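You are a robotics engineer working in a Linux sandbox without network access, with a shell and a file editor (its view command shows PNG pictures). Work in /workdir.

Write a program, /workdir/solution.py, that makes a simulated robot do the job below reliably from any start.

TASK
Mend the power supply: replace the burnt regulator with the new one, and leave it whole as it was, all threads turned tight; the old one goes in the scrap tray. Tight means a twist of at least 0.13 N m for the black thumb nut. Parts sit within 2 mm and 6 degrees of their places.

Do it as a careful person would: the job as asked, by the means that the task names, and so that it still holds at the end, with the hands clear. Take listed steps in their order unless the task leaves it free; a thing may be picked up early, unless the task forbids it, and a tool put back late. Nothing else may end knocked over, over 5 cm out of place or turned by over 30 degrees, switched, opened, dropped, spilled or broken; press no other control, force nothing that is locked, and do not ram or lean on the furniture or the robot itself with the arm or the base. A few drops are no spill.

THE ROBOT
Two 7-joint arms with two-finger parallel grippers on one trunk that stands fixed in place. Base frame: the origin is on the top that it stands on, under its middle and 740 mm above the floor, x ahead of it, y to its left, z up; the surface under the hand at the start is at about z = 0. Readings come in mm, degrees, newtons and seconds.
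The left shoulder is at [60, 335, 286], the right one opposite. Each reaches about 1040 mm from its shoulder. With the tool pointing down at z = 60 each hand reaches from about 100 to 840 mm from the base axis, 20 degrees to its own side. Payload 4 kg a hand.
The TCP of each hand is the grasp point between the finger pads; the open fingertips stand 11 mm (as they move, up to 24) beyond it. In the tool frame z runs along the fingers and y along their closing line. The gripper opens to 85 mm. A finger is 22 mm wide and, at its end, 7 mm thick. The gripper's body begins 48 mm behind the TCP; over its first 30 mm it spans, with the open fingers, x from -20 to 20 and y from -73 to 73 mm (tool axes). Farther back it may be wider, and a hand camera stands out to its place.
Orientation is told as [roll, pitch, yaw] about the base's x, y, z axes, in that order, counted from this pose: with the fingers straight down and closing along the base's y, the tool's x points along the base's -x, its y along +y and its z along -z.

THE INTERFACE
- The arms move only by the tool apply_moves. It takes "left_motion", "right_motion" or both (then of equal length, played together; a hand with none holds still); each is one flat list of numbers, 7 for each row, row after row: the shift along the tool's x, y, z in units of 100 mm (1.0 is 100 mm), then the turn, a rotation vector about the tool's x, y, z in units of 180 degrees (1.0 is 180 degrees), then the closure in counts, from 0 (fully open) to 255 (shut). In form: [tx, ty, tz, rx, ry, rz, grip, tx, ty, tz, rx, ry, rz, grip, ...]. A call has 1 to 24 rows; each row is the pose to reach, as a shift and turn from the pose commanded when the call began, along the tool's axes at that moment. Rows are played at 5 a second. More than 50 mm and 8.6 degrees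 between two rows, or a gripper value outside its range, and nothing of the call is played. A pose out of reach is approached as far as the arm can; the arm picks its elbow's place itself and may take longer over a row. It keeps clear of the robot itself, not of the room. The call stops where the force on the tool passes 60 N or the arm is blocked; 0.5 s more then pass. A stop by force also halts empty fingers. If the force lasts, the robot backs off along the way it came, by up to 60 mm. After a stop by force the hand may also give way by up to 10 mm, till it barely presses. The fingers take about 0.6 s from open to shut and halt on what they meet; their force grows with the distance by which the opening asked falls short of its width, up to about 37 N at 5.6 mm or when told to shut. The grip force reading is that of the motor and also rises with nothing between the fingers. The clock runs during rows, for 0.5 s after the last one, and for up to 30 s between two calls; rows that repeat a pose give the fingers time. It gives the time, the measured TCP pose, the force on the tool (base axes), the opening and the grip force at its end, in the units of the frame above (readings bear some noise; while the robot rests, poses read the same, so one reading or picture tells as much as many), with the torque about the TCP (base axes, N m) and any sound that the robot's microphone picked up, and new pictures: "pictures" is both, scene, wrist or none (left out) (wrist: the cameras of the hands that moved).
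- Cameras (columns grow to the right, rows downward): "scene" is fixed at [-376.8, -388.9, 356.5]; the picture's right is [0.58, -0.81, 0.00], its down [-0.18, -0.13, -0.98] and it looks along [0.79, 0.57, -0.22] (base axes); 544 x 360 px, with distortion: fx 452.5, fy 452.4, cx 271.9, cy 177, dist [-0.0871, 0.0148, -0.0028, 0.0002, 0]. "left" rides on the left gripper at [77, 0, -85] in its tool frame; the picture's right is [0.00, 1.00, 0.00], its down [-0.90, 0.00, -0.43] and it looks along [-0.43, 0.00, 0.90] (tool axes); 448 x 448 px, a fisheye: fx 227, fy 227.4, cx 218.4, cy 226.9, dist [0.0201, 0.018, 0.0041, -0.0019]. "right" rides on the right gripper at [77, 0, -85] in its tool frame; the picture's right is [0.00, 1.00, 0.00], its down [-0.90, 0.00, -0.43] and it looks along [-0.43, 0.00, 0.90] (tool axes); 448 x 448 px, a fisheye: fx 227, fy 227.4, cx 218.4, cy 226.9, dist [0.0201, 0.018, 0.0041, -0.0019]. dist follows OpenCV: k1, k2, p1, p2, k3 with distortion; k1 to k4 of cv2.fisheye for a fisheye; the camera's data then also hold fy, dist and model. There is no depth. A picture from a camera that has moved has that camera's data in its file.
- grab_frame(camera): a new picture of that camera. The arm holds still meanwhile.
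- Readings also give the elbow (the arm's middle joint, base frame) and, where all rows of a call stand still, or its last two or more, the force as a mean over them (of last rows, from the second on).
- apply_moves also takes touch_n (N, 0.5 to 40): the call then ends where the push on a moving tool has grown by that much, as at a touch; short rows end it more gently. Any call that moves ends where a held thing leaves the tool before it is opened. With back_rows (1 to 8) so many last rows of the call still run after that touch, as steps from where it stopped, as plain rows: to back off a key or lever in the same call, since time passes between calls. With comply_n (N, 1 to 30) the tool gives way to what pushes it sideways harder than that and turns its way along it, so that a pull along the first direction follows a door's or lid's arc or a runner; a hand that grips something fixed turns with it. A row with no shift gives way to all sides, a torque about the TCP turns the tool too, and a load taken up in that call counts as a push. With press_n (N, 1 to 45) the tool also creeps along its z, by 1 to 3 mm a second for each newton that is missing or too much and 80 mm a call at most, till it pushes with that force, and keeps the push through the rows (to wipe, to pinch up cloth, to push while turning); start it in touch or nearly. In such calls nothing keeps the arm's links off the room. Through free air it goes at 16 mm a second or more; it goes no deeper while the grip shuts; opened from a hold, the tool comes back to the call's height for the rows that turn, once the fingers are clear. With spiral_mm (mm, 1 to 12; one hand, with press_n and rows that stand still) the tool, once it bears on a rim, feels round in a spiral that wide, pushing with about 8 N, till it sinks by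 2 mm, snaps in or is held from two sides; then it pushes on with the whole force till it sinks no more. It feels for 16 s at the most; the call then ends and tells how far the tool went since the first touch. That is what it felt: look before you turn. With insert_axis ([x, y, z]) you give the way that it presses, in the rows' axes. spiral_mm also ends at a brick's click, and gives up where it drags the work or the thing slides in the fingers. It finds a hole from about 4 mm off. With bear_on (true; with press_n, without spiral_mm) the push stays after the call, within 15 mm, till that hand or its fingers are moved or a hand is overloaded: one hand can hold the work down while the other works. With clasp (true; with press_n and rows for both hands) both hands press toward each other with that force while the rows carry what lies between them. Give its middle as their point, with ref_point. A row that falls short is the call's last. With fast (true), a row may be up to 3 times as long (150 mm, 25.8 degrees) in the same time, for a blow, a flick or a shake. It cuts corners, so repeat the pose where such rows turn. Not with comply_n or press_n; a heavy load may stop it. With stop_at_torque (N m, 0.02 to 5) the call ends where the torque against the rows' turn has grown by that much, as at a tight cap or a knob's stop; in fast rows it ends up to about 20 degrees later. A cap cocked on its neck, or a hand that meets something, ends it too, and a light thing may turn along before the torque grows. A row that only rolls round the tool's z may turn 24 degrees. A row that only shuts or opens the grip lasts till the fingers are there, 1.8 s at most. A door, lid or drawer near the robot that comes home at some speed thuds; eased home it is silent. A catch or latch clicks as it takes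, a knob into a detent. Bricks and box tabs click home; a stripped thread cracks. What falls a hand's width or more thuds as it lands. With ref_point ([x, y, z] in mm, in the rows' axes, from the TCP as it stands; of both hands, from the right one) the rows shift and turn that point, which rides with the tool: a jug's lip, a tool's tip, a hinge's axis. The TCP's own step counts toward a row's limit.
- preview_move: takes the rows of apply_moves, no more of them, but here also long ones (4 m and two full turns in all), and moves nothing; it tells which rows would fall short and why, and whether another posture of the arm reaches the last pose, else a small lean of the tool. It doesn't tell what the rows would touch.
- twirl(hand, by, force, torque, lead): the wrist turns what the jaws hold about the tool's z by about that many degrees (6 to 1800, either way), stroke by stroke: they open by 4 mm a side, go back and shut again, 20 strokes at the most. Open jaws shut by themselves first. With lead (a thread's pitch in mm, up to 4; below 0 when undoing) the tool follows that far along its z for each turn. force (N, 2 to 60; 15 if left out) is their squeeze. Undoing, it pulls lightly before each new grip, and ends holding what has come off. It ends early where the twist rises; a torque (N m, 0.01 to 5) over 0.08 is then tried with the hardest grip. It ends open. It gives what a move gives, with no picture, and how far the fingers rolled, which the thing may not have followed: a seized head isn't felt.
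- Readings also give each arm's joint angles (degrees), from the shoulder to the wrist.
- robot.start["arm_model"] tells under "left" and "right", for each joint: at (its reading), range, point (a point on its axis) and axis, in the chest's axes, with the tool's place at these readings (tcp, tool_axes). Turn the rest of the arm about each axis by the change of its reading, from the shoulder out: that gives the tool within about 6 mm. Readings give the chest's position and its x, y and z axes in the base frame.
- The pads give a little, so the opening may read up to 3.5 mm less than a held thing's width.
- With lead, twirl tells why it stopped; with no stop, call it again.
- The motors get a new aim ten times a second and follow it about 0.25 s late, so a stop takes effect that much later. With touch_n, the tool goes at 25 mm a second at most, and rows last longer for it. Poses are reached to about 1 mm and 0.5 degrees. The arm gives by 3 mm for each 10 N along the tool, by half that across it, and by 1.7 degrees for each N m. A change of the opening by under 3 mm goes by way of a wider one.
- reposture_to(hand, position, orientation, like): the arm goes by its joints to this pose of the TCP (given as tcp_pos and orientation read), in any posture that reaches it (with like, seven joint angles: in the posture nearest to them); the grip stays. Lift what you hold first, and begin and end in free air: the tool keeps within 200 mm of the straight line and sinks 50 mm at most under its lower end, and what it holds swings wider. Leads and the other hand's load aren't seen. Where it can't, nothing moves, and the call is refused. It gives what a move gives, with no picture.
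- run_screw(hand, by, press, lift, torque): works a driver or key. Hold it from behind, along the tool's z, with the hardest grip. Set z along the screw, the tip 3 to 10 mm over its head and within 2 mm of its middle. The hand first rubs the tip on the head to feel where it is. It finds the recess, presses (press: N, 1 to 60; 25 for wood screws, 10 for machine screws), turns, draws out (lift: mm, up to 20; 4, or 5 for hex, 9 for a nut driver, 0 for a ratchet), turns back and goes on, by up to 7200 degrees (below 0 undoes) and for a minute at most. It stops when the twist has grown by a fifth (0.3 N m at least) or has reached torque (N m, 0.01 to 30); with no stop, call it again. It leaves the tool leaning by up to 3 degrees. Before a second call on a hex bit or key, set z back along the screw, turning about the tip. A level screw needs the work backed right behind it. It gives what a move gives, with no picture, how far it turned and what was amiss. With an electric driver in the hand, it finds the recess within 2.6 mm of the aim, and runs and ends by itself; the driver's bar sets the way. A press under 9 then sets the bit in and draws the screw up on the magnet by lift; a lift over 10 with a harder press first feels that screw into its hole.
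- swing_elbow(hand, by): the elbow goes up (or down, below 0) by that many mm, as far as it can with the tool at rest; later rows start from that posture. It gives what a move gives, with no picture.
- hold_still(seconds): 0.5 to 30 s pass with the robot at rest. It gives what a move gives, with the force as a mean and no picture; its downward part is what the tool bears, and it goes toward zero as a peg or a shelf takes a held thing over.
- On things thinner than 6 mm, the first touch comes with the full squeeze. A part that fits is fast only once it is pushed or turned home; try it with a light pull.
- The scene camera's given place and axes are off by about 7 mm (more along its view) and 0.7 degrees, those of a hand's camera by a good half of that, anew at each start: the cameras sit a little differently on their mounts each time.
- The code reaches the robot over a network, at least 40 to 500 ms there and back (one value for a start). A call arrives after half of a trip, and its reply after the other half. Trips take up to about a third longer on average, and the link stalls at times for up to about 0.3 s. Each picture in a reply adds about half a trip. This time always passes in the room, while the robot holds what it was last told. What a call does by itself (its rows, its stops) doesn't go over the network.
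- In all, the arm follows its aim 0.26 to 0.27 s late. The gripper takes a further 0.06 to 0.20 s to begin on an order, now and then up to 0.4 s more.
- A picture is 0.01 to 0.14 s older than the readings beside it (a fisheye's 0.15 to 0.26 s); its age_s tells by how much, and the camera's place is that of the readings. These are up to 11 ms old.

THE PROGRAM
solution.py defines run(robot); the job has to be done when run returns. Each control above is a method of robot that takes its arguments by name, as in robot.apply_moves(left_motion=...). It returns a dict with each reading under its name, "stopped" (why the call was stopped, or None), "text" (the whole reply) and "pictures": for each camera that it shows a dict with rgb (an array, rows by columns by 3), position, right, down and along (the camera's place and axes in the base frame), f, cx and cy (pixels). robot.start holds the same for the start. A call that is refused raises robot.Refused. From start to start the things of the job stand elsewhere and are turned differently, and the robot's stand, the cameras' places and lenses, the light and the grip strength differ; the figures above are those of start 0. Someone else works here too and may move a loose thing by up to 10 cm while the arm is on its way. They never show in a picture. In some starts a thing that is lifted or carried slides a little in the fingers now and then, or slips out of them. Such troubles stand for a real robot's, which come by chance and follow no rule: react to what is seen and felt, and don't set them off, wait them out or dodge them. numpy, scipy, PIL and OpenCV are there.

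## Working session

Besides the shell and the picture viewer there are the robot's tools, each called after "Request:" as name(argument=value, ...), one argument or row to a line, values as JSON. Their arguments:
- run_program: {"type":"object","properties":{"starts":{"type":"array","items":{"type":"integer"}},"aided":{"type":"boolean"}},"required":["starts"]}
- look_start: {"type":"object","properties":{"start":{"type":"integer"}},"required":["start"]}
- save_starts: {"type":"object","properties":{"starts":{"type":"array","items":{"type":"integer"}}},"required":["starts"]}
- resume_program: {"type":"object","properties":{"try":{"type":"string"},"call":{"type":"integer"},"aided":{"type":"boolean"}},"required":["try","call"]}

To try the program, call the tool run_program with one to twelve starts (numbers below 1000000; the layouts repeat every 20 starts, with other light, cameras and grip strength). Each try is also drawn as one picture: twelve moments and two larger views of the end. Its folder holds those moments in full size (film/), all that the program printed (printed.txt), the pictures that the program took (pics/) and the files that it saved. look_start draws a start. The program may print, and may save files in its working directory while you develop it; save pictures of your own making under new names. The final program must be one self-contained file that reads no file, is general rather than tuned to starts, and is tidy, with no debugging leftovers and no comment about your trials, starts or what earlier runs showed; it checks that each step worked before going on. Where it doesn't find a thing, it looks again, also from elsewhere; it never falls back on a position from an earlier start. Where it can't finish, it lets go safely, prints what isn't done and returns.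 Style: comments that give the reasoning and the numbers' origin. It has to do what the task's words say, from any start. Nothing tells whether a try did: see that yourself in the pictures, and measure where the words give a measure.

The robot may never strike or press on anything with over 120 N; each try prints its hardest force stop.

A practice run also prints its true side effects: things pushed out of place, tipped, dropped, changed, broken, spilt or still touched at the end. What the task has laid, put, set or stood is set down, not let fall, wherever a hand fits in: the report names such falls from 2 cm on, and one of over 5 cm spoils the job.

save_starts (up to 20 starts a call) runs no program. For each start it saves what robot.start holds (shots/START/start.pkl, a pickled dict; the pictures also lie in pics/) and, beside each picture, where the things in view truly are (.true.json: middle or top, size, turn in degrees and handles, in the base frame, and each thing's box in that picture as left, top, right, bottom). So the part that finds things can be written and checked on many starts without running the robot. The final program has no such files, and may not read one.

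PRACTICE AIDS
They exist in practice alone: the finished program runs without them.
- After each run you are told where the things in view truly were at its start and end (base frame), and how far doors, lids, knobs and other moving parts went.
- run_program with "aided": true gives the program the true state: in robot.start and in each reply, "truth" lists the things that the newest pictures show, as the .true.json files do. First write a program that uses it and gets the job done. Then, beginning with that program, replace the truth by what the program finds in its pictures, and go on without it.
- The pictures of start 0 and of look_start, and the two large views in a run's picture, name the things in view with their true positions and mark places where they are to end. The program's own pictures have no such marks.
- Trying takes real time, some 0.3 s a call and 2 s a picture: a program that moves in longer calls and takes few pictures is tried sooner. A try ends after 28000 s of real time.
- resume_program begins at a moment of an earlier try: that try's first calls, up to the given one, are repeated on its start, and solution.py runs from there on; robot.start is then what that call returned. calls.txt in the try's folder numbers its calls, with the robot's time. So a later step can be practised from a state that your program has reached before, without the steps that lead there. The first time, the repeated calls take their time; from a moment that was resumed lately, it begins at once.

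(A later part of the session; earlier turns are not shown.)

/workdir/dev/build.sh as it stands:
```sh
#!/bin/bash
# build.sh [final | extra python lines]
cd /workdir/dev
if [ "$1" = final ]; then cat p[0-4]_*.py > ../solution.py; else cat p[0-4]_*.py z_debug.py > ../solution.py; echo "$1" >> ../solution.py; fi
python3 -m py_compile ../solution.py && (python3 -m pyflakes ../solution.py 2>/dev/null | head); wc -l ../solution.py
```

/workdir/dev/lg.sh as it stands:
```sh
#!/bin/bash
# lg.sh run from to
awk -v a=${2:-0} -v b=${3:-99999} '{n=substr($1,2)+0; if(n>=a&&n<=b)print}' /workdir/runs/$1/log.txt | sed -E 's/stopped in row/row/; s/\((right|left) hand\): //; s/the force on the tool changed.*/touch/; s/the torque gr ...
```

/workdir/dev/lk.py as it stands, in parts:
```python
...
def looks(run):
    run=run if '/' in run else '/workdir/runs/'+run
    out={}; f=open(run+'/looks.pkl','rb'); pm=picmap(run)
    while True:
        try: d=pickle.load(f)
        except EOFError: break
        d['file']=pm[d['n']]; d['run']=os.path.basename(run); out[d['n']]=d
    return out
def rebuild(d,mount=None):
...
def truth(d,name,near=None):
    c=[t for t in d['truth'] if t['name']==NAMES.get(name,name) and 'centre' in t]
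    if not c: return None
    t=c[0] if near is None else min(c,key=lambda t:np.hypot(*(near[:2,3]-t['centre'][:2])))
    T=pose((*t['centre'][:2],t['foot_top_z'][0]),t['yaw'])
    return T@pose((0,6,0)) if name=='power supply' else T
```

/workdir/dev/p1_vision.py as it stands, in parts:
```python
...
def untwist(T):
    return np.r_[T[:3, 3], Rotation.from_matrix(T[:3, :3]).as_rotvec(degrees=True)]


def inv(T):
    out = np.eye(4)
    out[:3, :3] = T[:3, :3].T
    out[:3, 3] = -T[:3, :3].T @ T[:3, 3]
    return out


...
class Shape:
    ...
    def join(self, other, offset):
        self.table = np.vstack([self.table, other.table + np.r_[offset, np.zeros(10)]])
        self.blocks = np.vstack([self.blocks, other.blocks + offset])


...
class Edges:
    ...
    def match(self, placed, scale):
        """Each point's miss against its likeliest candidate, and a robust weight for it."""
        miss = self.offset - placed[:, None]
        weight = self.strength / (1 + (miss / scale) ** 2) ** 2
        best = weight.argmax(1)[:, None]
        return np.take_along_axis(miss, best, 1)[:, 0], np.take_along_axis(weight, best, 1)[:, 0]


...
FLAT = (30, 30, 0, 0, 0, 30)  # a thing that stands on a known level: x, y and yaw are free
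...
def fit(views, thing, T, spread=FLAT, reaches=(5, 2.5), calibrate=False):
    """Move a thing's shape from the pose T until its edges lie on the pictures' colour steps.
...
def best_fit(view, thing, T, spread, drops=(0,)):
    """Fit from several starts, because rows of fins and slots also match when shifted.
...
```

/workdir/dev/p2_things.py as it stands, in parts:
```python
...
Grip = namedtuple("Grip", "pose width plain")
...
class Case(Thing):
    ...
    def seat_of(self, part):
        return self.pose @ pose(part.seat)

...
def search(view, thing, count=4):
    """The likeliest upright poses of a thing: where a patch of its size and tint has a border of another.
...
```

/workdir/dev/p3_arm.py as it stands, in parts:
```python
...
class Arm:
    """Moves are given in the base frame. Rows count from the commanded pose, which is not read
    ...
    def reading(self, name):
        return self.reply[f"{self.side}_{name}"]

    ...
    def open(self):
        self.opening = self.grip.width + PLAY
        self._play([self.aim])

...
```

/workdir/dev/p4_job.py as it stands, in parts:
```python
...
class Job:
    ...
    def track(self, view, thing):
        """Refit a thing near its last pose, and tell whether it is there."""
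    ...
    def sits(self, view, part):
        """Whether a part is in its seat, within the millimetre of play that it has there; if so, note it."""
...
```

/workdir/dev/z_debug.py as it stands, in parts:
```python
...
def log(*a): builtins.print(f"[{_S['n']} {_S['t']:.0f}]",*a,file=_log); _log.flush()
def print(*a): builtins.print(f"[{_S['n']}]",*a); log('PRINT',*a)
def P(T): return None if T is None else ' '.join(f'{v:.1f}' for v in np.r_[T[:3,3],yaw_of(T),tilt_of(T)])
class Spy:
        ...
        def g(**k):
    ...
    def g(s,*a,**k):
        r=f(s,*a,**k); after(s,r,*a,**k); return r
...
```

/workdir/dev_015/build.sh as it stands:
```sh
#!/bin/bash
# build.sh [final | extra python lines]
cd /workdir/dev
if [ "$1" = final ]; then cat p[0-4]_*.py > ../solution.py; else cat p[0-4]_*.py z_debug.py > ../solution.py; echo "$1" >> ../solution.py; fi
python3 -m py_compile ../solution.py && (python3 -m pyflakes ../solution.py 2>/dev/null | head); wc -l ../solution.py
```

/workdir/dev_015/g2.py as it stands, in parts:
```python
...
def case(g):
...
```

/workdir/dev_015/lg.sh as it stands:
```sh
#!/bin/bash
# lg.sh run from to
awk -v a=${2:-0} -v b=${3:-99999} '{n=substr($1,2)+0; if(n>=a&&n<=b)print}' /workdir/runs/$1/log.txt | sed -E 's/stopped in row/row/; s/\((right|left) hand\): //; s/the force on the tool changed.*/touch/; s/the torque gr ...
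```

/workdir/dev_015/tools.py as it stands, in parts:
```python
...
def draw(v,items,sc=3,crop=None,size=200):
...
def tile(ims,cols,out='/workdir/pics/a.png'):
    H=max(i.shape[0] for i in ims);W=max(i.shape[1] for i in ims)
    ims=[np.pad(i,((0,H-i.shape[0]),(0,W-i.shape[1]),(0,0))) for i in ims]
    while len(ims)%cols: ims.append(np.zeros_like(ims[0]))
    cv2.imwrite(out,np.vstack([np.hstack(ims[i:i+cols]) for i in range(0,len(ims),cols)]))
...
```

```bash
cd /workdir/runs; grep "^\[55[12] " 018_start50/log.txt | cut -c1-900; echo; ../dev/lg.sh 018_start50 440 521 | cut -c1-170; sed -n 548,556p 018_start50/calls.txt
```

```text
[551 958]   move {'touch_n': 4} [152.5, 176.3, 135.7] [-0.1, 0.1, -165.1] F [0.3, 0.4, -0.1] T [-0.02, 0.0, 0.01] gap 22.9 stopped in row 3 (right hand): the force on the tool changed by as much as 
[552 960]   move {'press_n': 5} [192.2, 108.3, 186.8] [13.1, 15.0, -142.5] F [16.5, -2.3, 6.1] T [0.24, 1.66, -0.08] gap 0.0 stopped in row 2 (right hand): the force on the tool passed its limit at 16 the right upper arm leant on something, up to 64778 N heard: thud, thud, thud, thud hardest press of base, trunk or arm so far: 62105 N stops so far: 1, the hardest at 160 N
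[552 960] PRINT Trying again: the second nut slipped out.
[552 960] STEP 12 screw the second nut tight real 1281

[440 750]  track power supply True 0.57 140.3 127.7 0.0 -105.1 0.0 TRUE [139.8 127.4] z0.0 y-105.0 t0
[440 750]  sits cover True 0.91 [-0.1 -0.3  0.   0.   0.   0.1] TRUE [140. 128.] z48.0 y-104.0 t0
[440 750] STEP 11 screw the first nut tight real 1006
[445 755]  track first nut True 1.00 264.7 236.6 0.0 -119.8 0.0 TRUE [264. 237.] z0.0 y-78.0 t0
[448 762]  track first nut True 0.93 265.1 237.0 0.0 -119.8 0.0 TRUE [264. 237.] z0.0 y-78.0 t0
[454 771]  hold first nut left 267.6 236.1 26.6 -164.6 179.6 turn 41 held [-2.   0.  26.6] gap 22.0 F [0.0, -0.7, -0.1]
[459 778]  stroke 130
[463 783]  track power supply True 0.88 140.5 127.0 0.0 -105.0 0.0 TRUE [139.8 127.4] z0.0 y-105.0 t0
[463 783]  measure first nut 0.56 held [-2.   0.  25.6] 127.5 77.5 135.6 84.5 0.1 TRUE [128.  78.] z136.0 y126.0 t1
[466 786]  track power supply True 0.86 140.2 126.9 0.0 -104.8 0.0 TRUE [139.8 127.4] z0.0 y-105.0 t0
[466 786]  measure first nut 0.62 held [-2.   0.  26.3] 127.9 77.2 119.0 84.5 0.1 TRUE [128.  78.] z120.0 y126.0 t1
[468 789]   move {'touch_n': 4} [124.8, 75.1, 134.8] [0.3, -0.3, 39.9] F [-1.7, 2.2, -0.2] T [0.04, 0.05, 0.01] gap 22.0 row 4 touch
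[470 802]   move {'press_n': 5, 'stop_at_torque': 0.22} [124.2, 78.1, 132.5] [0.6, 0.1, -25.1] F [-3.3, 8.7, 5.8] T [0.2, 0.15, 0.03] gap 22.0 
[471 804]   pull -0.1 [124.2, 78.1, 132.6] [-3.6, 7.3, -0.1]
[472 805]   pull 5.0 [124.2, 78.1, 132.6] [-3.6, 7.3, -6.3]
[479 820]   move {'stop_at_torque': 0.1} [127.4, 77.0, 132.8] [-0.2, 0.1, -25.6] F [-2.3, 4.2, 0.5] T [-0.1, 0.01, 0.01] gap 21.5 
[485 833]   move {'stop_at_torque': 0.1} [126.9, 77.2, 133.4] [0.1, -0.3, -25.9] F [-1.3, 2.2, 0.6] T [0.12, -0.02, 0.05] gap 22.2 
[489 844]   move {'stop_at_torque': 0.1} [126.9, 77.1, 131.9] [0.0, -0.2, -25.8] F [-0.9, 1.1, 0.1] T [0.0, 0.06, 0.01] gap 22.4 
[493 855]   move {'stop_at_torque': 0.1} [127.1, 76.6, 131.7] [0.2, 0.1, -26.0] F [-0.5, 3.8, 0.3] T [0.02, -0.06, 0.02] gap 21.8 
[497 866]   move {'stop_at_torque': 0.1} [127.3, 76.7, 130.9] [0.1, -0.3, -25.7] F [0.7, 3.7, 0.4] T [0.02, -0.07, 0.02] gap 22.1 
[502 878]   move {'stop_at_torque': 0.1} [127.0, 76.7, 130.4] [0.2, -0.3, -26.0] F [0.1, 3.3, -1.0] T [-0.1, 0.06, 0.02] gap 21.5 
[506 888]   move {'stop_at_torque': 0.1} [127.3, 76.8, 130.0] [0.1, -0.4, -25.9] F [-1.0, 3.3, -0.5] T [0.05, -0.06, 0.0] gap 22.0 
[510 897]   move {'stop_at_torque': 0.1} [126.6, 77.1, 129.3] [-0.4, 0.0, 126.9] F [1.0, 0.1, 0.9] T [-0.03, 0.12, 0.02] gap 21.8 row 6 torque
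[514 904]   move {'stop_at_torque': 0.22} [126.9, 76.7, 129.2] [-0.2, 0.1, 116.8] F [1.5, 1.0, 0.9] T [-0.13, 0.1, -0.03] gap 21.9 row 8 torque
[518 908]  track power supply True 0.94 140.4 126.6 0.0 -104.7 0.0 TRUE [139.8 127.5] z0.0 y-104.0 t0
[518 908]  check_nut
[518 908] STEP 12 screw the second nut tight real 1223
[521 916]  parked left
548 954.8 s apply_moves
549 955.0 s grab_frame
550 956.8 s apply_moves
551 958.0 s apply_moves
552 960.2 s apply_moves
553 960.4 s preview_move
554 960.5 s preview_move
555 963.2 s apply_moves
556 964.1 s apply_moves
```

View /workdir/runs/018_start50/film.png

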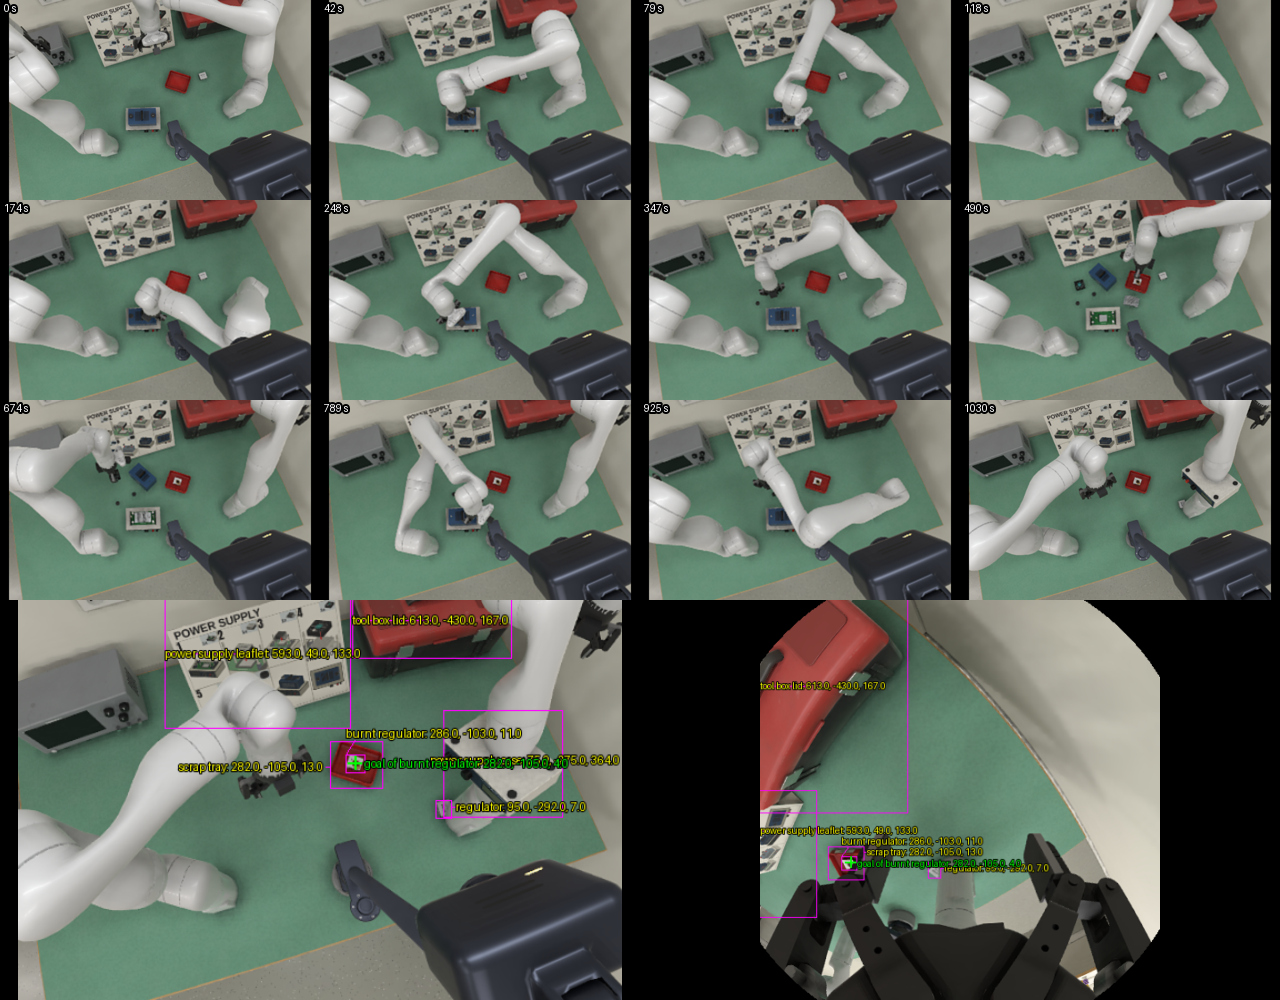

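```bash
cd /workdir/dev
cat > x_boom.py <<'EOF'
def run(robot):
    r=Spy(robot); a=Arm(r,'right'); a.opening=0; a.grip=Grip(None,22,True)
    def st(tag):
        p=r.grab_frame(camera='right'); 
        log(tag,a.reading('tcp_pos'),a.reading('orientation'),a.reading('ft_force'),a.reading('torque'),a.gap,a.reading('joint angles'),[(t['name'][-4:],t['centre'],t['yaw'],t['tilt']) for t in p['truth'] if 'centre' in t and ('nut' in t['name'] or 'case' in t['name'])])
    EXP(r,a,st)
EOF
./build.sh "$(cat x_boom.py)
def EXP(r,a,st):
    log(a.reading('joint angles'),a.reading('elbow'))
    a.roll(195,press_n=5); log(a.reply['text']); st('after')
"
```

```text
1510 ../solution.py
```

Request:
resume_program(
  try="018_start50",
  call=551,
  aided=true,
)

```text
start 50: the program ran to its end; ended at 944 s after 2 calls; force stops 0; side effects: none; picture: runs/019_start50/film.png
truly, at the start (base frame, mm): power supply case middle [133.0, 131.0, 55.0], turned -105.0 degrees; regulator middle [277.0, -248.0, 7.0], turned -89.0 degrees; supply cover middle [139.0, 129.0, 84.0], turned -105.0 degrees; black thumb nut middle [153.0, 179.0, 109.0], turned -105.0 degrees; black thumb nut middle [126.0, 79.0, 109.0], turned -105.0 degrees; scrap tray top [282.0, -105.0, 4.0], turned 54.0 degrees; oscilloscope scale knob middle [574.0, 481.0, 115.0], turned to 0.0 degrees (shut 0.0, open 270.0); oscilloscope time knob middle [576.0, 439.0, 115.0], turned to 0.0 degrees (shut 0.0, open 270.0); power supply leaflet middle [593.0, 49.0, 133.0], turned -89.0 degrees; scrap tray middle [282.0, -105.0, 13.0], turned 54.0 degrees; oscilloscope level knob middle [575.0, 461.0, 72.0], turned to 0.0 degrees (shut 0.0, open 270.0); fifth socket switch middle [756.0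, 385.0, 337.0], turned to -7.0 degrees (shut -7.0, open 7.0); oscilloscope middle [644.0, 570.0, 80.0], turned -87.0 degrees; oscilloscope power button middle [569.0, 692.0, 19.0], slid to -0.0 (shut 0.0, open 2.0)
truly, at the end (base frame, mm): power supply case middle [129.0, 155.0, 55.0], turned -112.0 degrees; regulator middle [135.0, 153.0, 55.0], turned -112.0 degrees; heat sink middle [134.0, 153.0, 76.0], turned -112.0 degrees; supply cover middle [125.0, 170.0, 107.0], turned -127.0 degrees; black thumb nut middle [288.0, 140.0, 6.0], turned -133.0 degrees; black thumb nut middle [265.0, 237.0, 6.0], turned -76.0 degrees; burnt regulator middle [286.0, -103.0, 11.0], turned -126.0 degrees; scrap tray top [282.0, -105.0, 4.0], turned 54.0 degrees; power supply leaflet middle [593.0, 49.0, 133.0], turned -89.0 degrees; scrap tray middle [282.0, -105.0, 13.0], turned 54.0 degrees; fifth socket switch middle [756.0, 385.0, 337.0], turned to -7.0 degrees (shut -7.0, open 7.0)
truly, parts that move: oscilloscope scale knob turns from 0 (shut) to 270 (open) degrees: 0 at the start, 0 to 0 on the way, 0 at the end; oscilloscope time knob turns from 0 (shut) to 270 (open) degrees: 0 at the start, 0 to 0 on the way, 0 at the end; oscilloscope level knob turns from 0 (shut) to 270 (open) degrees: 0 at the start, 0 to 0 on the way, 0 at the end; fifth socket switch turns from -7 (shut) to 7 (open) degrees: -7 at the start, -7 to -7 on the way, -7 at the end; oscilloscope power button slides from 0 (shut) to 2 (open) mm: -0 at the start, -0 to -0 on the way, -0 at the end; tool box lid turns from 0 (shut) to 105 (open) degrees: -0 at the start, -0 to -0 on the way, -0 at the end
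```

```bash
cd /workdir/runs; cat 019_start50/log.txt | cut -c1-700; diff <(cut -d' ' -f1,2 018_start50/calls.txt | head -551) <(cut -d' ' -f1,2 019_start50/calls.txt| head -551) | head -20; paste <(cut -d' ' -f1,2,4 018_start50/calls.txt) <(cut -d' ' -f2 019_start50/calls.txt) | awk 'NR%25==0' | head -24
```

```text
[0 0] [-79.0, -48.4, -83.7, 81.5, -48.7, 100.4, -79.0] [-9.9, -19.8, 559.4]
[1 944] t: 943.5
left_tcp_pos: [606.6, -3.7, 348.3]
left_orientation: [0.3, 1.2, 140.5]
left_ft_force: [0.2, -0.2, 0.4]
left_torque: [-0.02, -0.02, -0.01]
left_finger_gap: 36.2
left_finger_force: 0.0
left_joint angles: [30.9, 59.8, -38.7, 1.3, 37.8, 118.0, 7.4]
left_elbow: [373.3, 149.8, 500.8]
right_tcp_pos: [289.1, 53.7, 250.1]
right_orientation: [-0.2, -0.5, -50.7]
right_ft_force: [-0.9, -0.2, -0.3]
right_torque: [0.01, -0.01, 0.03]
right_finger_gap: 0.0
right_finger_force: 27.5
right_joint angles: [-90.4, -29.0, -128.7, 88.8, -22.6, 73.6, 94.0]
right_elbow: [43.3, -120.2, 652.5]
right joints allow a turn about the tool's z of: [300.0, -90.0]
chest position: [0.1, -0.1, 285.9]
chest axes: [[1.0, 0.0, 0.0], [0.0, 1.0, 0.0], [0.0, 0.0, 1.0]]
[2 944] after [289.1, 53.7, 250.1] [-0.2, -0.5, -50.7] [-0.9, -0.2, -0.3] [0.01, -0.01, 0.03] 0.0 [-90.4, -29.0, -128.7, 88.8, -22.6, 73.6, 94.0] [('case', [129.0, 155.0, 55.0], -112.0, 0), (' nut', [288.0, 140.0, 6.0], -133.0, 0), (' nut', [265.0, 237.0, 6.0], -76.0, 0)]
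4c4
< 4 13.8
---
> 4 13.7
7,551c7,551
< 7 22.7
< 8 23.6
< 9 23.7
< 10 25.9
< 11 30.6
< 12 30.8
< 13 30.9
< 14 36.4
< 15 39.9
< 16 40.7
< 17 40.9
< 18 41.4
< 19 41.6
< 20 45.5
< 21 46.4
25 50.6 apply_moves	50.2
50 92.5 apply_moves	91.2
75 155.3 apply_moves	152.6
100 205.0 preview_move	203.5
125 255.7 apply_moves	253.9
150 319.9 apply_moves	318.3
175 361.8 grab_frame	359.9
200 397.9 apply_moves	396.0
225 434.1 apply_moves	432.2
250 470.8 apply_moves	468.8
275 509.5 apply_moves	507.6
300 552.1 apply_moves	550.1
325 582.8 preview_move	580.4
350 623.9 apply_moves	621.4
375 654.7 apply_moves	652.7
400 687.1 apply_moves	685.0
425 716.7 apply_moves	713.5
450 765.3 apply_moves	755.1
475 811.7 apply_moves	800.1
500 872.5 apply_moves	861.7
525 924.5 apply_moves	906.1
550 956.8 apply_moves	935.7
575 987.0 preview_move	
600 1022.9 preview_move	
```

```bash
cd /workdir/dev; cat > t8.py <<'EOF'
from lk import *
ims=[]
for run,n in (('018_start40',400),('018_start41',456),('018_start43',379),('018_start44',391),('018_start51',377),('018_start45',390)):
    d=looks(run)[n]; job,v=rebuild(d); job.track(v,job.case); c=job.by['cover']; c.lost=False; v.hiders.pop(c,None)
    f=fit([v],c,job.case.seat_of(c),(0.5,0.5,0,0,0,0.5),reaches=(2.5,2)); g=fit([v],c,job.case.seat_of(c),(3,3,3,3,3,3),reaches=(4,2.5,2))
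    print(run,round(f.score,2),round(g.score,2),untwist(inv(job.case.seat_of(c))@g.pose).round(1),d['tool'][2,3],d['mount'].round(1))
    ims.append(draw(v,[(c,f.pose)],sc=2,size=230))
tile(ims,3)
EOF
python3 t8.py
```

```text
018_start40 0.51 0.52 [-0.1  1.5  0.3 -0.1 -0.1 -0.2] 159.6 [ 4.1  0.8  2.9 -0.2  0.1 -0.2]
018_start41 0.51 0.51 [-0.4  0.   0.3 -0.3 -0.1  0. ] 158.8 [-3.5  0.8 -0.1 -0.1  0.5  0.4]
018_start43 0.54 0.8 [ 0.1  4.2  0.3  0.4  0.1 -0.1] 159.3 [-5.9 -2.4 10.1 -0.2 -0.1  0.2]
018_start44 0.58 0.58 [-0.1  0.1  0.4  0.   0.1  0. ] 159.2 [-1.3  4.5 10.9 -0.4  0.1  0.2]
018_start51 0.6 0.65 [-0.1 -0.3 -0.   0.5 -0.1 -0.2] 158.5 [ 0.   2.1 -0.7 -0.3  0.3  0.2]
018_start45 0.84 0.85 [ 0.2  0.   0.4 -0.2 -0.1  0.5] 155.2 [-1.9  3.5 -4.6 -0.4  0.1  0.1]
```

View /workdir/pics/a.png

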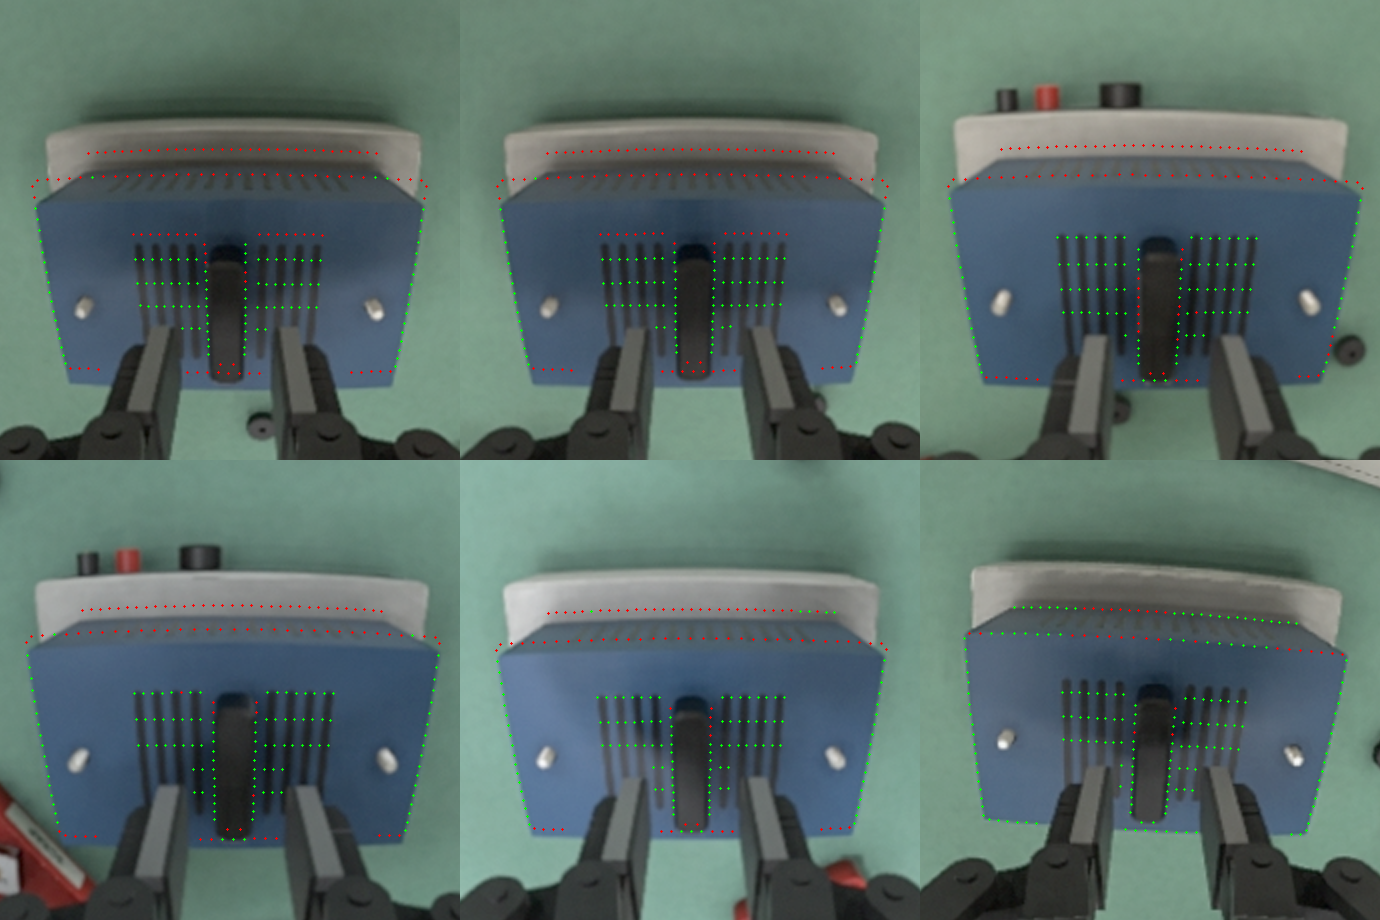

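```bash
cd /workdir/runs; python3 - <<'EOF'
import re,glob,numpy as np
for f in sorted(glob.glob('018_*/log.txt')):
    step=0;out=[];n=0
    for l in open(f):
        m=re.search(r'STEP (\d+)',l)
        if m: step=int(m[1])
        m=re.match(r'\[(\d+) \d+\]  track (.*?) (True|False) (\S+) (\S+) (\S+) \S+ (\S+) \S+ TRUE \[\s*(\S+)\s+(\S+?)\s*\] z\S+ y(\S+)',l)
        if m:
            e=np.hypot(float(m[5])-float(m[8]),float(m[6])-float(m[9])); n+=1
            if (e>2.2 and int(m[1])>25) or (m[3]=='False'): out.append(f"s{step}/{m[1]} {m[2][:9]} {m[3][0]} {m[4]} e{e:.1f}")
    print(f[4:11],n,' | '.join(out))
EOF
../dev/lg.sh 018_start41 285 335 | cut -c1-180; ../dev/lg.sh 018_start42 405 425 | cut -c1-180
```

```text
start40 53 s0/8 power sup F 0.42 e5.5 | s0/13 power sup F 0.57 e4.3 | s6/256 scrap tra T 0.79 e4.6 | s10/389 power sup T 0.98 e3.3 | s10/400 power sup T 0.80 e7.3 | s10/405 power sup F 0.24 e7.3 | s10/410 power sup F 0.29 e7.3 | s10/415 power sup F 0.26 e7.3 | s10/420 power sup F 0.41 e7.3 | s10/426 power sup F 0.00 e7.3 | s10/434 power sup F 0.32 e7.3 | s10/439 power sup F 0.25 e7.3 | s10/444 power sup F 0.36 e7.3 | s10/449 power sup F 0.33 e7.3 | s10/454 power sup F 0.32 e7.3
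start41 61 s10/456 power sup T 0.78 e9.0 | s10/461 power sup F 0.25 e9.0 | s10/466 power sup F 0.32 e9.0 | s10/471 power sup F 0.43 e9.0 | s10/476 power sup F 0.31 e9.0 | s10/481 power sup F 0.00 e9.0 | s10/488 power sup F 0.33 e9.0 | s10/493 power sup F 0.27 e9.0 | s10/498 power sup F 0.35 e9.0 | s10/503 power sup F 0.26 e9.0 | s10/508 power sup F 0.30 e9.0
start42 58 s0/8 power sup F 0.52 e8.9 | s0/18 power sup F 0.48 e9.1 | s0/23 power sup F 0.36 e7.3 | s6/250 scrap tra T 0.84 e3.4 | s9/328 fan F 0.00 e76.1 | s9/335 fan F 0.00 e76.1 | s10/394 power sup T 0.83 e3.0 | s11/413 power sup F 0.60 e3.0
start43 53 s0/8 power sup F 0.33 e5.7 | s10/379 power sup T 0.85 e3.8 | s10/384 power sup F 0.28 e3.8 | s10/389 power sup F 0.26 e3.8 | s10/394 power sup F 0.26 e3.8 | s10/399 power sup F 0.33 e3.8 | s10/404 power sup F 0.00 e3.8 | s10/412 power sup F 0.31 e3.8 | s10/417 power sup F 0.32 e3.8 | s10/422 power sup F 0.31 e3.8 | s10/427 power sup F 0.26 e3.8 | s10/432 power sup F 0.26 e3.8
start44 53 s0/8 power sup F 0.30 e10.4 | s0/13 power sup F 0.44 e12.3 | s0/23 power sup F 0.45 e10.4 | s6/256 scrap tra T 0.78 e7.6 | s10/391 power sup T 0.85 e3.7 | s10/396 power sup F 0.23 e3.7 | s10/401 power sup F 0.26 e3.7 | s10/406 power sup F 0.17 e3.7 | s10/411 power sup F 0.36 e3.7 | s10/416 power sup F 0.00 e3.7 | s10/423 power sup F 0.31 e3.7 | s10/428 power sup F 0.37 e3.7 | s10/433 power sup F 0.40 e3.7 | s10/438 power sup F 0.32 e3.7 | s10/443 power sup F 0.36 e3.7
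start45 53 s6/256 scrap tra T 0.81 e3.7
start46 53 s10/371 power sup T 0.97 e4.7 | s10/382 power sup T 0.83 e5.1
start47 54 s7/262 new regul F 0.62 e197.1 | s10/386 power sup T 0.81 e4.6
start48 56 s6/261 scrap tra T 0.71 e4.3 | s8/307 heat sink F 0.02 e61.8 | s8/314 heat sink F 0.06 e61.8 | s10/395 power sup T 0.95 e6.9 | s10/399 power sup T 0.71 e4.3 | s10/412 power sup F 0.57 e4.3 | s10/417 power sup F 0.31 e4.3 | s10/422 power sup F 0.27 e4.3 | s10/427 power sup F 0.24 e4.3 | s10/432 power sup F 0.32 e4.3 | s10/437 power sup F 0.40 e4.3 | s10/445 power sup F 0.21 e4.3 | s10/450 power sup F 0.38 e4.3 | s10/455 power sup F 0.35 e4.3 | s10/460 power sup F 0.30 e4.3 | s10/465 power sup F 0.00 e4.3
start49 58 s0/27 power sup T 0.88 e5.8 | s0/32 power sup T 0.92 e5.9 | s0/37 power sup T 0.90 e5.0 | s7/261 new regul T 1.00 e2.4 | s8/319 heat sink F 0.08 e86.4 | s8/326 heat sink F 0.08 e86.4 | s10/422 power sup T 0.69 e5.9
start50 60 s8/317 heat sink F 0.07 e56.3 | s8/330 heat sink F 0.04 e56.3 | s8/335 heat sink T 0.94 e4.6 | s8/340 heat sink T 0.97 e4.1 | s8/345 heat sink T 0.98 e3.1
start51 53 s10/377 power sup T 0.80 e4.5 | s10/382 power sup F 0.18 e4.5 | s10/387 power sup F 0.25 e4.5 | s10/392 power sup F 0.25 e4.5 | s10/397 power sup F 0.29 e4.5 | s10/402 power sup F 0.31 e4.5 | s10/410 power sup F 0.35 e4.5 | s10/415 power sup F 0.37 e4.5 | s10/420 power sup F 0.10 e4.5 | s10/425 power sup F 0.38 e4.5 | s10/430 power sup F 0.00 e4.5
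[285 517]   move {'touch_n': 4} [280.8, 232.0, 83.2] [-0.1, 0.0, -92.3] F [-0.6, 0.4, -0.4] T [0.02, 0.02, -0.02] gap 35.9 row 5 touch
[287 518]  measure new regulator 0.91 held [-0.4  0.5 30.8] 281.1 231.6 52.3 -92.2 0.1 TRUE [281. 233.] z52.0 y-92.0 t0
[288 536]   move {'press_n': 10, 'spiral_mm': 4} [280.5, 230.9, 78.6] [-0.4, 1.0, -93.2] F [-5.8, 1.6, 10.0] T [-0.07, -0.03, 0.15] gap 35.9  the right tool went since the first to
[290 536]  measure new regulator 0.87 held [-0.4  0.5 31.1] 280.8 231.1 47.5 -93.1 1.0 TRUE [281. 233.] z48.0 y-93.0 t0
[295 542] PRINT Trying again: the hand fell short of its goal.
[295 542] STEP 7 fit the new regulator real 761
[302 547]  track new regulator True 0.97 280.6 232.0 50.0 -93.0 1.8 TRUE [280. 233.] z48.0 y-93.0 t0
[305 552]  track new regulator True 0.92 281.0 233.2 49.6 -92.9 1.9 TRUE [280. 233.] z48.0 y-93.0 t0
[308 556]  hold new regulator right 280.5 232.6 79.0 -92.8 178.2 turn 18 held [-0.3  0.  29.4] gap 36.1 F [0.5, 0.0, -1.1]
[316 563]  track power supply True 1.00 280.7 231.6 0.0 -92.1 0.0 TRUE [280.  232.8] z0.0 y-92.0 t0
[316 563]  measure new regulator 0.83 held [ 0.2 -0.5 28.1] 280.6 231.2 136.8 -92.2 0.3 TRUE [281. 230.] z133.0 y-92.0 t2
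[320 569]  track power supply True 0.88 280.7 231.8 0.0 -92.1 0.0 TRUE [280.  232.8] z0.0 y-92.0 t0
[320 569]  measure new regulator 0.90 held [-0.4 -0.3 28.6] 281.0 231.6 61.9 -92.2 0.3 TRUE [281. 231.] z59.0 y-92.0 t2
[323 574]   move {'touch_n': 4} [280.7, 233.4, 79.6] [0.1, 0.0, -92.2] F [-1.0, 1.6, 0.0] T [0.09, 0.08, 0.0] gap 36.1 row 6 touch
[325 574]  measure new regulator 0.81 held [-0.4 -0.3 28.7] 280.5 233.0 50.9 -92.1 0.1 TRUE [281. 232.] z48.0 y-92.0 t2
[326 592]   move {'press_n': 10, 'spiral_mm': 4} [280.2, 233.7, 79.0] [0.0, 0.4, -91.8] F [-1.2, -3.1, 11.1] T [0.16, 0.05, 0.0] gap 36.1  the right tool went since the first touch
[328 593]  measure new regulator 0.81 held [-0.4 -0.3 29. ] 279.9 233.6 50.0 -91.8 0.5 TRUE [280. 233.] z48.0 y-92.0 t1
[333 599] PRINT Trying again: the hand fell short of its goal.
[333 599] STEP 7 fit the new regulator real 832
[409 715]  stroke 130
[413 719]  track power supply False 0.60 333.5 229.3 0.0 -47.3 0.0 TRUE [331.4 227.1] z0.0 y-47.0 t0
[413 719]  spot power supply False 333.5 229.3 0.0 -47.3 0.0 TRUE [331.4 227.1] z0.0 y-47.0 t0
[418 724]  track power supply True 0.82 330.5 226.6 0.0 -47.5 0.0 TRUE [331.4 227.1] z0.0 y-47.0 t0
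[418 724] PRINT Trying again: the power supply was not where it was last seen.
[418 724] STEP 11 screw the first nut tight real 1021
[419 724]  stroke 130
[423 728]  track power supply True 0.56 330.6 226.6 0.0 -47.4 0.0 TRUE [331.4 227.1] z0.0 y-47.0 t0
[423 728]  measure first nut 0.52 held [ 0.3 -0.  20.6] 365.6 187.6 141.1 174.6 0.1 TRUE [365. 188.] z139.0 y-64.0 t1
```

```bash
cd /workdir/runs; grep -h "spiral_mm" 018_*/log.txt 016_*/log.txt | sed -E "s/move \{'press_n': 10, 'spiral_mm': 4\}//; s/the (right|left) tool went since the first touch//" | cut -c1-260; sed -n 288,297p 018_start41/calls.txt; cd ../dev; python3 - <<'EOF'
from lk import *
L=looks('018_start41')
for n,d in L.items():
    if 280<n<345: print(n,P(d['tool']),d['gap'])
EOF
```

```text
[358 752]    [291.7, 146.0, 107.5] [-0.7, 1.0, -99.9] F [-1.0, 1.2, 9.0] T [-0.19, -0.12, 0.07] gap 50.0  : [0.9, -2.1, 0.1]
[394 816]    [292.3, 146.5, 136.0] [-0.7, 0.8, 170.4] F [-0.1, 0.6, -0.3] T [0.06, -0.01, -0.01] gap 11.8 stopped in row 3 (right hand): it sank and bears again, or is held from two : [-5.2, -0.5, -14.1]
[288 536]    [280.5, 230.9, 78.6] [-0.4, 1.0, -93.2] F [-5.8, 1.6, 10.0] T [-0.07, -0.03, 0.15] gap 35.9  : [0.0, -0.8, -0.2]
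[326 592]    [280.2, 233.7, 79.0] [0.0, 0.4, -91.8] F [-1.2, -3.1, 11.1] T [0.16, 0.05, 0.0] gap 36.1  : [-0.5, 0.5, -0.4]
[290 564]    [290.8, 230.3, 78.3] [-0.2, -0.9, -112.7] F [-0.3, -1.3, 0.9] T [-0.03, 0.0, -0.04] gap 35.9 stopped in row 3 (right hand): it sank and bears again, or is held from two : [0.6, -0.3, -3.8]
[385 695]    [291.5, 229.7, 130.0] [0.3, 0.1, -23.4] F [1.0, -1.4, 0.2] T [-0.06, 0.0, 0.02] gap 12.0 stopped in row 3 (right hand): it sank and bears again, or is held from two : [0.3, -0.5, -11.9]
[384 717]    [450.1, 242.5, 128.6] [-0.4, 2.0, -164.7] F [1.3, 6.3, 7.6] T [0.06, -0.05, -0.95] gap 12.8  : [-0.2, -0.6, -0.6]
[376 599]    [202.1, 93.7, 129.1] [-0.5, 1.3, -156.2] F [-0.7, -0.6, -0.8] T [0.06, -0.02, 0.01] gap 12.0 stopped in row 3 (right hand): it sank and bears again, or is held from two : [-4.3, -2.0, -13.9]
[290 508]    [269.1, 29.3, 77.8] [-0.7, -0.3, 110.8] F [0.2, 0.9, 6.7] T [-0.12, 0.05, 0.01] gap 36.0  : [-0.2, 0.0, 0.2]
[406 659]    [394.2, 137.3, 130.5] [0.0, -0.3, 175.2] F [0.7, 0.4, 2.1] T [0.17, 0.08, 0.12] gap 11.8 stopped in row 3 (left hand): it sank and bears again, or is held from two  : [3.3, -0.6, -12.9]
[355 603]    [302.7, -51.5, 89.7] [0.0, 0.0, -170.3] F [-1.0, -0.5, 0.4] T [0.02, 0.0, 0.02] gap 50.2 stopped in row 3 (right hand): it sank and bears again, or is held from two : [0.7, -0.9, -11.9]
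[371 651]    [140.0, 128.0, 85.3] [0.4, -0.4, 75.0] F [-0.1, -0.9, 1.4] T [-0.03, -0.04, -0.03] gap 50.1 stopped in row 3 (left hand): it sank and bears again, or is held from two  : [-0.5, -0.3, -11.3]
[434 745]    [139.4, 127.9, 129.5] [-0.3, 1.2, 167.5] F [-9.1, 1.3, 8.5] T [-0.04, 0.15, -0.71] gap 13.0  : [-0.2, 0.2, -0.7]
[488 728]    [140.6, 128.1, 80.8] [-1.0, 0.7, -105.0] F [0.5, 1.1, 0.8] T [0.0, 0.02, 0.01] gap 35.7 stopped in row 3 (right hand): it sank and bears again, or is held from two : [0.7, -1.3, 0.4]
[321 578]    [388.9, 233.6, 85.9] [0.0, -0.1, -110.0] F [-0.5, 0.9, 0.5] T [-0.01, 0.05, -0.01] gap 50.1 stopped in row 3 (left hand): it sank and bears again, or is held from two  : [-0.3, 0.4, -11.4]
[285 545]    [220.7, 96.0, 78.3] [-0.2, 0.2, 55.6] F [1.5, 0.7, 6.5] T [-0.11, -0.13, 0.0] gap 36.1  : [0.1, -0.1, 0.0]
[319 598]    [220.9, 95.1, 84.9] [0.6, 0.0, 55.1] F [0.1, 0.0, 1.3] T [-0.06, -0.03, 0.01] gap 49.9 stopped in row 3 (left hand): it sank and bears again, or is held from two  : [0.2, -0.7, 0.3]
[324 571]    [450.5, 242.3, 86.4] [0.5, -0.2, 103.3] F [-0.4, 0.7, 1.4] T [-0.02, -0.06, -0.01] gap 50.3 stopped in row 3 (left hand): it sank and bears again, or is held from two  : [0.1, -0.6, 0.2]
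[407 684]    [450.8, 242.7, 129.5] [0.1, 0.5, -166.3] F [-0.7, 0.5, 1.0] T [0.05, 0.09, -0.08] gap 12.3 stopped in row 3 (left hand): it sank and bears again, or is held from two  : [-0.9, -0.1, -8.2]
[356 646]    [302.2, -52.1, 86.5] [0.8, 0.0, -170.4] F [0.1, -0.8, 0.2] T [0.03, 0.02, 0.04] gap 49.8 stopped in row 3 (right hand): it sank and bears again, or is held from two : [-0.1, 0.5, 0.3]
288 535.5 s apply_moves
289 536.4 s apply_moves
290 536.5 s grab_frame
291 538.0 s apply_moves
292 539.7 s apply_moves
293 540.5 s apply_moves
294 541.4 s apply_moves
295 542.2 s apply_moves
296 542.6 s preview_move
297 543.7 s apply_moves
282 [279.4, 232.1, 92.2, -92.3, 179.9] 35.9
287 [280.7, 232.0, 83.1, -92.3, 179.9] 35.9
290 [280.5, 230.9, 78.6, -93.2, 179.0] 35.9
302 [280.4, 231.2, 158.8, -93.2, 179.1] 49.8
305 [282.2, 231.9, 97.2, -93.1, 178.3] 49.8
316 [280.9, 231.1, 164.9, -92.3, 179.7] 36.1
320 [281.3, 231.9, 90.5, -92.3, 179.8] 36.1
325 [280.7, 233.4, 79.6, -92.2, 179.9] 36.1
328 [280.2, 233.8, 79.0, -91.9, 179.6] 36.1
339 [280.6, 233.3, 159.5, -91.9, 179.5] 50.3
342 [281.2, 233.7, 97.2, -91.9, 178.6] 50.3
```

```bash
cd /workdir/runs; ../dev/lg.sh 018_start47 0 3 | cut -c1-180; ../dev/lg.sh 018_start47 257 270 | cut -c1-180; echo; ../dev/lg.sh 018_start49 155 168 | cut -c1-200;  ../dev/lg.sh 018_start49 250 300 | cut -c1-160; echo; ../dev/lg.sh 018_start50 266 282 | cut -c1-200
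```

```text
[0 0] STEP 0 look over the bench real 0
[0 0]  spot power supply False None 
[0 0]  spot new regulator True 330.0 -28.2 0.0 107.4 0.0 
[0 0]  spot scrap tray True 303.3 -163.2 0.0 94.7 0.0 
[0 0]  spot power supply True 271.3 35.4 0.0 110.9 0.0 
[3 13]  parked right
[257 445]  track burnt regulator True 1.00 307.5 -162.8 4.0 -85.5 0.0 TRUE [ 308. -163.] z4.0 y-85.0 t0
[257 445] STEP 7 fit the new regulator real 654
[262 450]  track new regulator False 0.62 330.0 -28.2 0.0 107.4 0.0 TRUE [ 175. -150.] z0.0 y122.0 t0
[262 450]  spot new regulator True 173.2 -150.0 0.0 122.2 0.0 TRUE [ 175. -150.] z0.0 y122.0 t0
[262 450] PRINT Trying again: the new regulator was not where it was last seen.
[262 450] STEP 7 fit the new regulator real 663
[268 460]  track new regulator True 0.91 175.1 -150.3 0.0 122.7 0.0 TRUE [ 175. -150.] z0.0 y122.0 t0

[156 319]   pull -0.0 [252.1, -60.5, 136.4] [1.2, -0.2, 0.2]
[157 321]   pull -0.2 [251.7, -60.3, 138.5] [0.4, -0.8, 0.7]
[158 322]   pull -0.1 [251.7, -60.2, 140.6] [0.0, 0.4, 0.4]
[158 322]  hold second nut right 251.7 -60.2 140.6 5.0 180.0 turn 130 held [ 0.   0.  26.5] gap 21.9 F [0.0, 0.4, 0.4]
[160 323]  free_spot 240.0 92.0 0.0 -90.0 0.0
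[162 327]   move {} [240.1, 92.1, 161.5] [-0.1, 0.1, -89.9] F [0.6, -0.8, 0.1] T [0.0, -0.05, -0.02] gap 0.1  heard: thud
[162 327] PRINT Trying again: the second nut slipped out.
[162 327] STEP 2 take off the second nut real 521
[167 332] STEP 3 take off the cover real 528
[250 450]  track scrap tray True 0.90 17.7 160.9 0.0 90.2 0.0 TRUE [ 16. 160.] z0.0 y90.0 t0
[250 450]  measure burnt regulator 0.96 held [ 1.  -0.5 29.1] 21.2 155.2 134.9 -0.2 0.3 TRUE [ 21. 155.] z134.0 y0.0 t0
[252 458]   move {'touch_n': 4} [16.9, 161.8, 33.6] [0.1, 0.0, 179.8] F [0.0, 0.3, 0.5] T [0.0, 0.03, -0.03] gap 36.0 row 8 touch
[256 462]  track burnt regulator True 1.00 17.7 162.3 4.0 -0.3 0.0 TRUE [ 18. 161.] z4.0 y0.0 t0
[256 462] STEP 7 fit the new regulator real 680
[261 467]  track new regulator True 1.00 69.3 -78.3 0.0 -15.9 0.0 TRUE [ 71. -80.] z0.0 y-17.0 t0
[264 473]  track new regulator True 0.80 69.4 -78.9 0.0 -15.9 0.0 TRUE [ 71. -80.] z0.0 y-17.0 t0
[266 477]  hold new regulator right 78.6 -81.8 32.3 164.4 155.0 turn -101 held [ 4.9  0.  33.3] gap 36.0 F [0.2, -0.1, -1.1]
[268 480]  free_spot 156.0 128.0 0.0 30.0 0.0
[272 484]  measure new regulator 0.98 held [ 5.  -0.  33.5] 156.1 127.9 135.2 30.1 0.4 TRUE [157. 129.] z135.0 y29.0 t0
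[274 493]   move {'touch_n': 4} [164.9, 133.3, 32.3] [-0.2, -25.0, -149.8] F [-0.8, -0.3, 0.3] T [0.01, 0.02, 0.01] gap 36.0 row 8 touch
[278 497]  track new regulator True 0.99 156.2 129.6 0.0 29.2 0.0 TRUE [157. 129.] z0.0 y29.0 t0
[278 497] PRINT Trying again: the new regulator needs another grip.
[278 497] STEP 7 fit the new regulator real 720
[283 501]  track new regulator True 1.00 156.7 130.0 0.0 29.9 0.0 TRUE [157. 129.] z0.0 y29.0 t0
[286 508]  track new regulator True 0.99 156.6 129.9 0.0 29.7 0.0 TRUE [157. 129.] z0.0 y29.0 t0
[288 511]  hold new regulator right 155.9 129.8 30.3 -150.4 179.6 turn -49 held [ 0.4  0.  30.3] gap 35.9 F [0.6, -0.2, -0.3]
[296 520]  track power supply True 0.98 302.1 -50.8 0.0 10.3 0.0 TRUE [303.  -52.1] z0.0 y10.0 t0
[296 520]  measure new regulator 1.00 held [-0.3 -0.1 31.5] 300.6 -51.0 134.1 10.1 0.1 TRUE [302. -51.] z135.0 y10.0 t0
[300 526]  track power supply True 0.92 301.9 -51.1 0.0 10.3 0.0 TRUE [303.  -52.1] z0.0 y10.0 t0
[300 526]  measure new regulator 1.00 held [ 0.1 -1.2 29.9] 302.2 -50.0 63.8 10.6 0.1 TRUE [303. -51.] z63.0 y11.0 t0

[267 496]  track new regulator True 1.00 276.8 -248.7 0.0 -89.3 0.0 TRUE [ 277. -248.] z0.0 y-89.0 t0
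[270 503]  track new regulator True 1.00 276.8 -249.4 0.0 -89.0 0.0 TRUE [ 277. -248.] z0.0 y-89.0 t0
[272 506]  hold new regulator right 277.5 -248.9 29.1 -89.0 179.9 turn 69 held [-0.5  0.  29.1] gap 35.9 F [0.2, -1.4, 0.2]
[273 508]   move {} [276.4, -248.8, 100.0] [-0.1, 0.1, -89.0] F [0.1, -0.5, 0.0] T [0.0, -0.03, 0.0] gap 0.2 row 8 the held thing left the tool; the commanded 
[273 508] PRINT Trying again: the new regulator slipped out.
[273 508] STEP 7 fit the new regulator real 690
[279 516]  spot new regulator True 286.1 -248.0 0.0 -88.4 0.0 TRUE [ 286. -248.] z0.0 y-89.0 t0
```

```bash
cd /workdir/dev; grep -h "track power" ../runs/018_*/log.txt | awk '$6=="True" && $7<0.7 {c++} END {print c, NR}'; for r in ../runs/018_*; do awk -v r=$r '/STEP/{s=$4} /track power/ && $6=="True" && $7<0.66 {printf "%s s%s %s %s; ", substr(r,13), s, $1, $7}' $r/log.txt; done; echo; cat > t8.py <<'EOF'
from lk import *
import sys
ims=[]
for a in sys.argv[1:]:
    run,n=a.split('/'); d=looks('018_start'+run)[int(n)]; job,v=rebuild(d); c=job.case
    f=best_fit(v,c,c.pose,FLAT); print(a,round(f.score,2),P(f.pose),P(truth(d,'power supply')),d['mount'].round(1))
    ims.append(draw(v,[(c,f.pose)],sc=2,size=260))
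tile(ims,3)
EOF
```

```text
7 437
start42 s11 [423 0.56; start45 s10 [390 0.53; start50 s10 [440 0.57; start50 s12 [544 0.51; start50 s12 [549 0.59; 
```

```bash
cd /workdir/dev; python3 t8.py 42/423 50/544 50/463 46/371 48/395 40/389
```

```text
42/423 0.56 [330.6, 226.6, 0.0, -47.4, 0.0] [331.4, 227.1, 0.0, -47.0, 0.0] [ 0.1  5.   2.2 -0.5 -0.6 -0.2]
50/544 0.51 [139.5, 126.0, 0.0, -104.0, 0.0] [139.8, 127.5, 0.0, -104.0, 0.0] [-2.   1.1 -2.1 -0.   0.1  0.1]
50/463 0.88 [140.5, 127.0, 0.0, -105.0, 0.0] [139.8, 127.4, 0.0, -105.0, 0.0] [ 1.3 -1.3  0.   0.2  0.3  0. ]
46/371 0.97 [207.7, 96.5, 0.0, -66.1, 0.0] [203.5, 94.4, 0.0, -66.0, 0.0] [ 0.9  0.2  4.2 -0.3  0.3  0. ]
48/395 0.95 [387.1, 138.0, 0.0, -94.8, 0.0] [394.0, 137.5, 0.0, -95.0, 0.0] [ 2.6 -1.8 -4.9 -0.3  0.2 -0.1]
40/389 0.98 [294.2, 147.1, 0.0, -99.3, 0.0] [290.9, 147.0, 0.0, -100.0, 0.0] [ 4.1  0.8  2.9 -0.2  0.1 -0.2]
```

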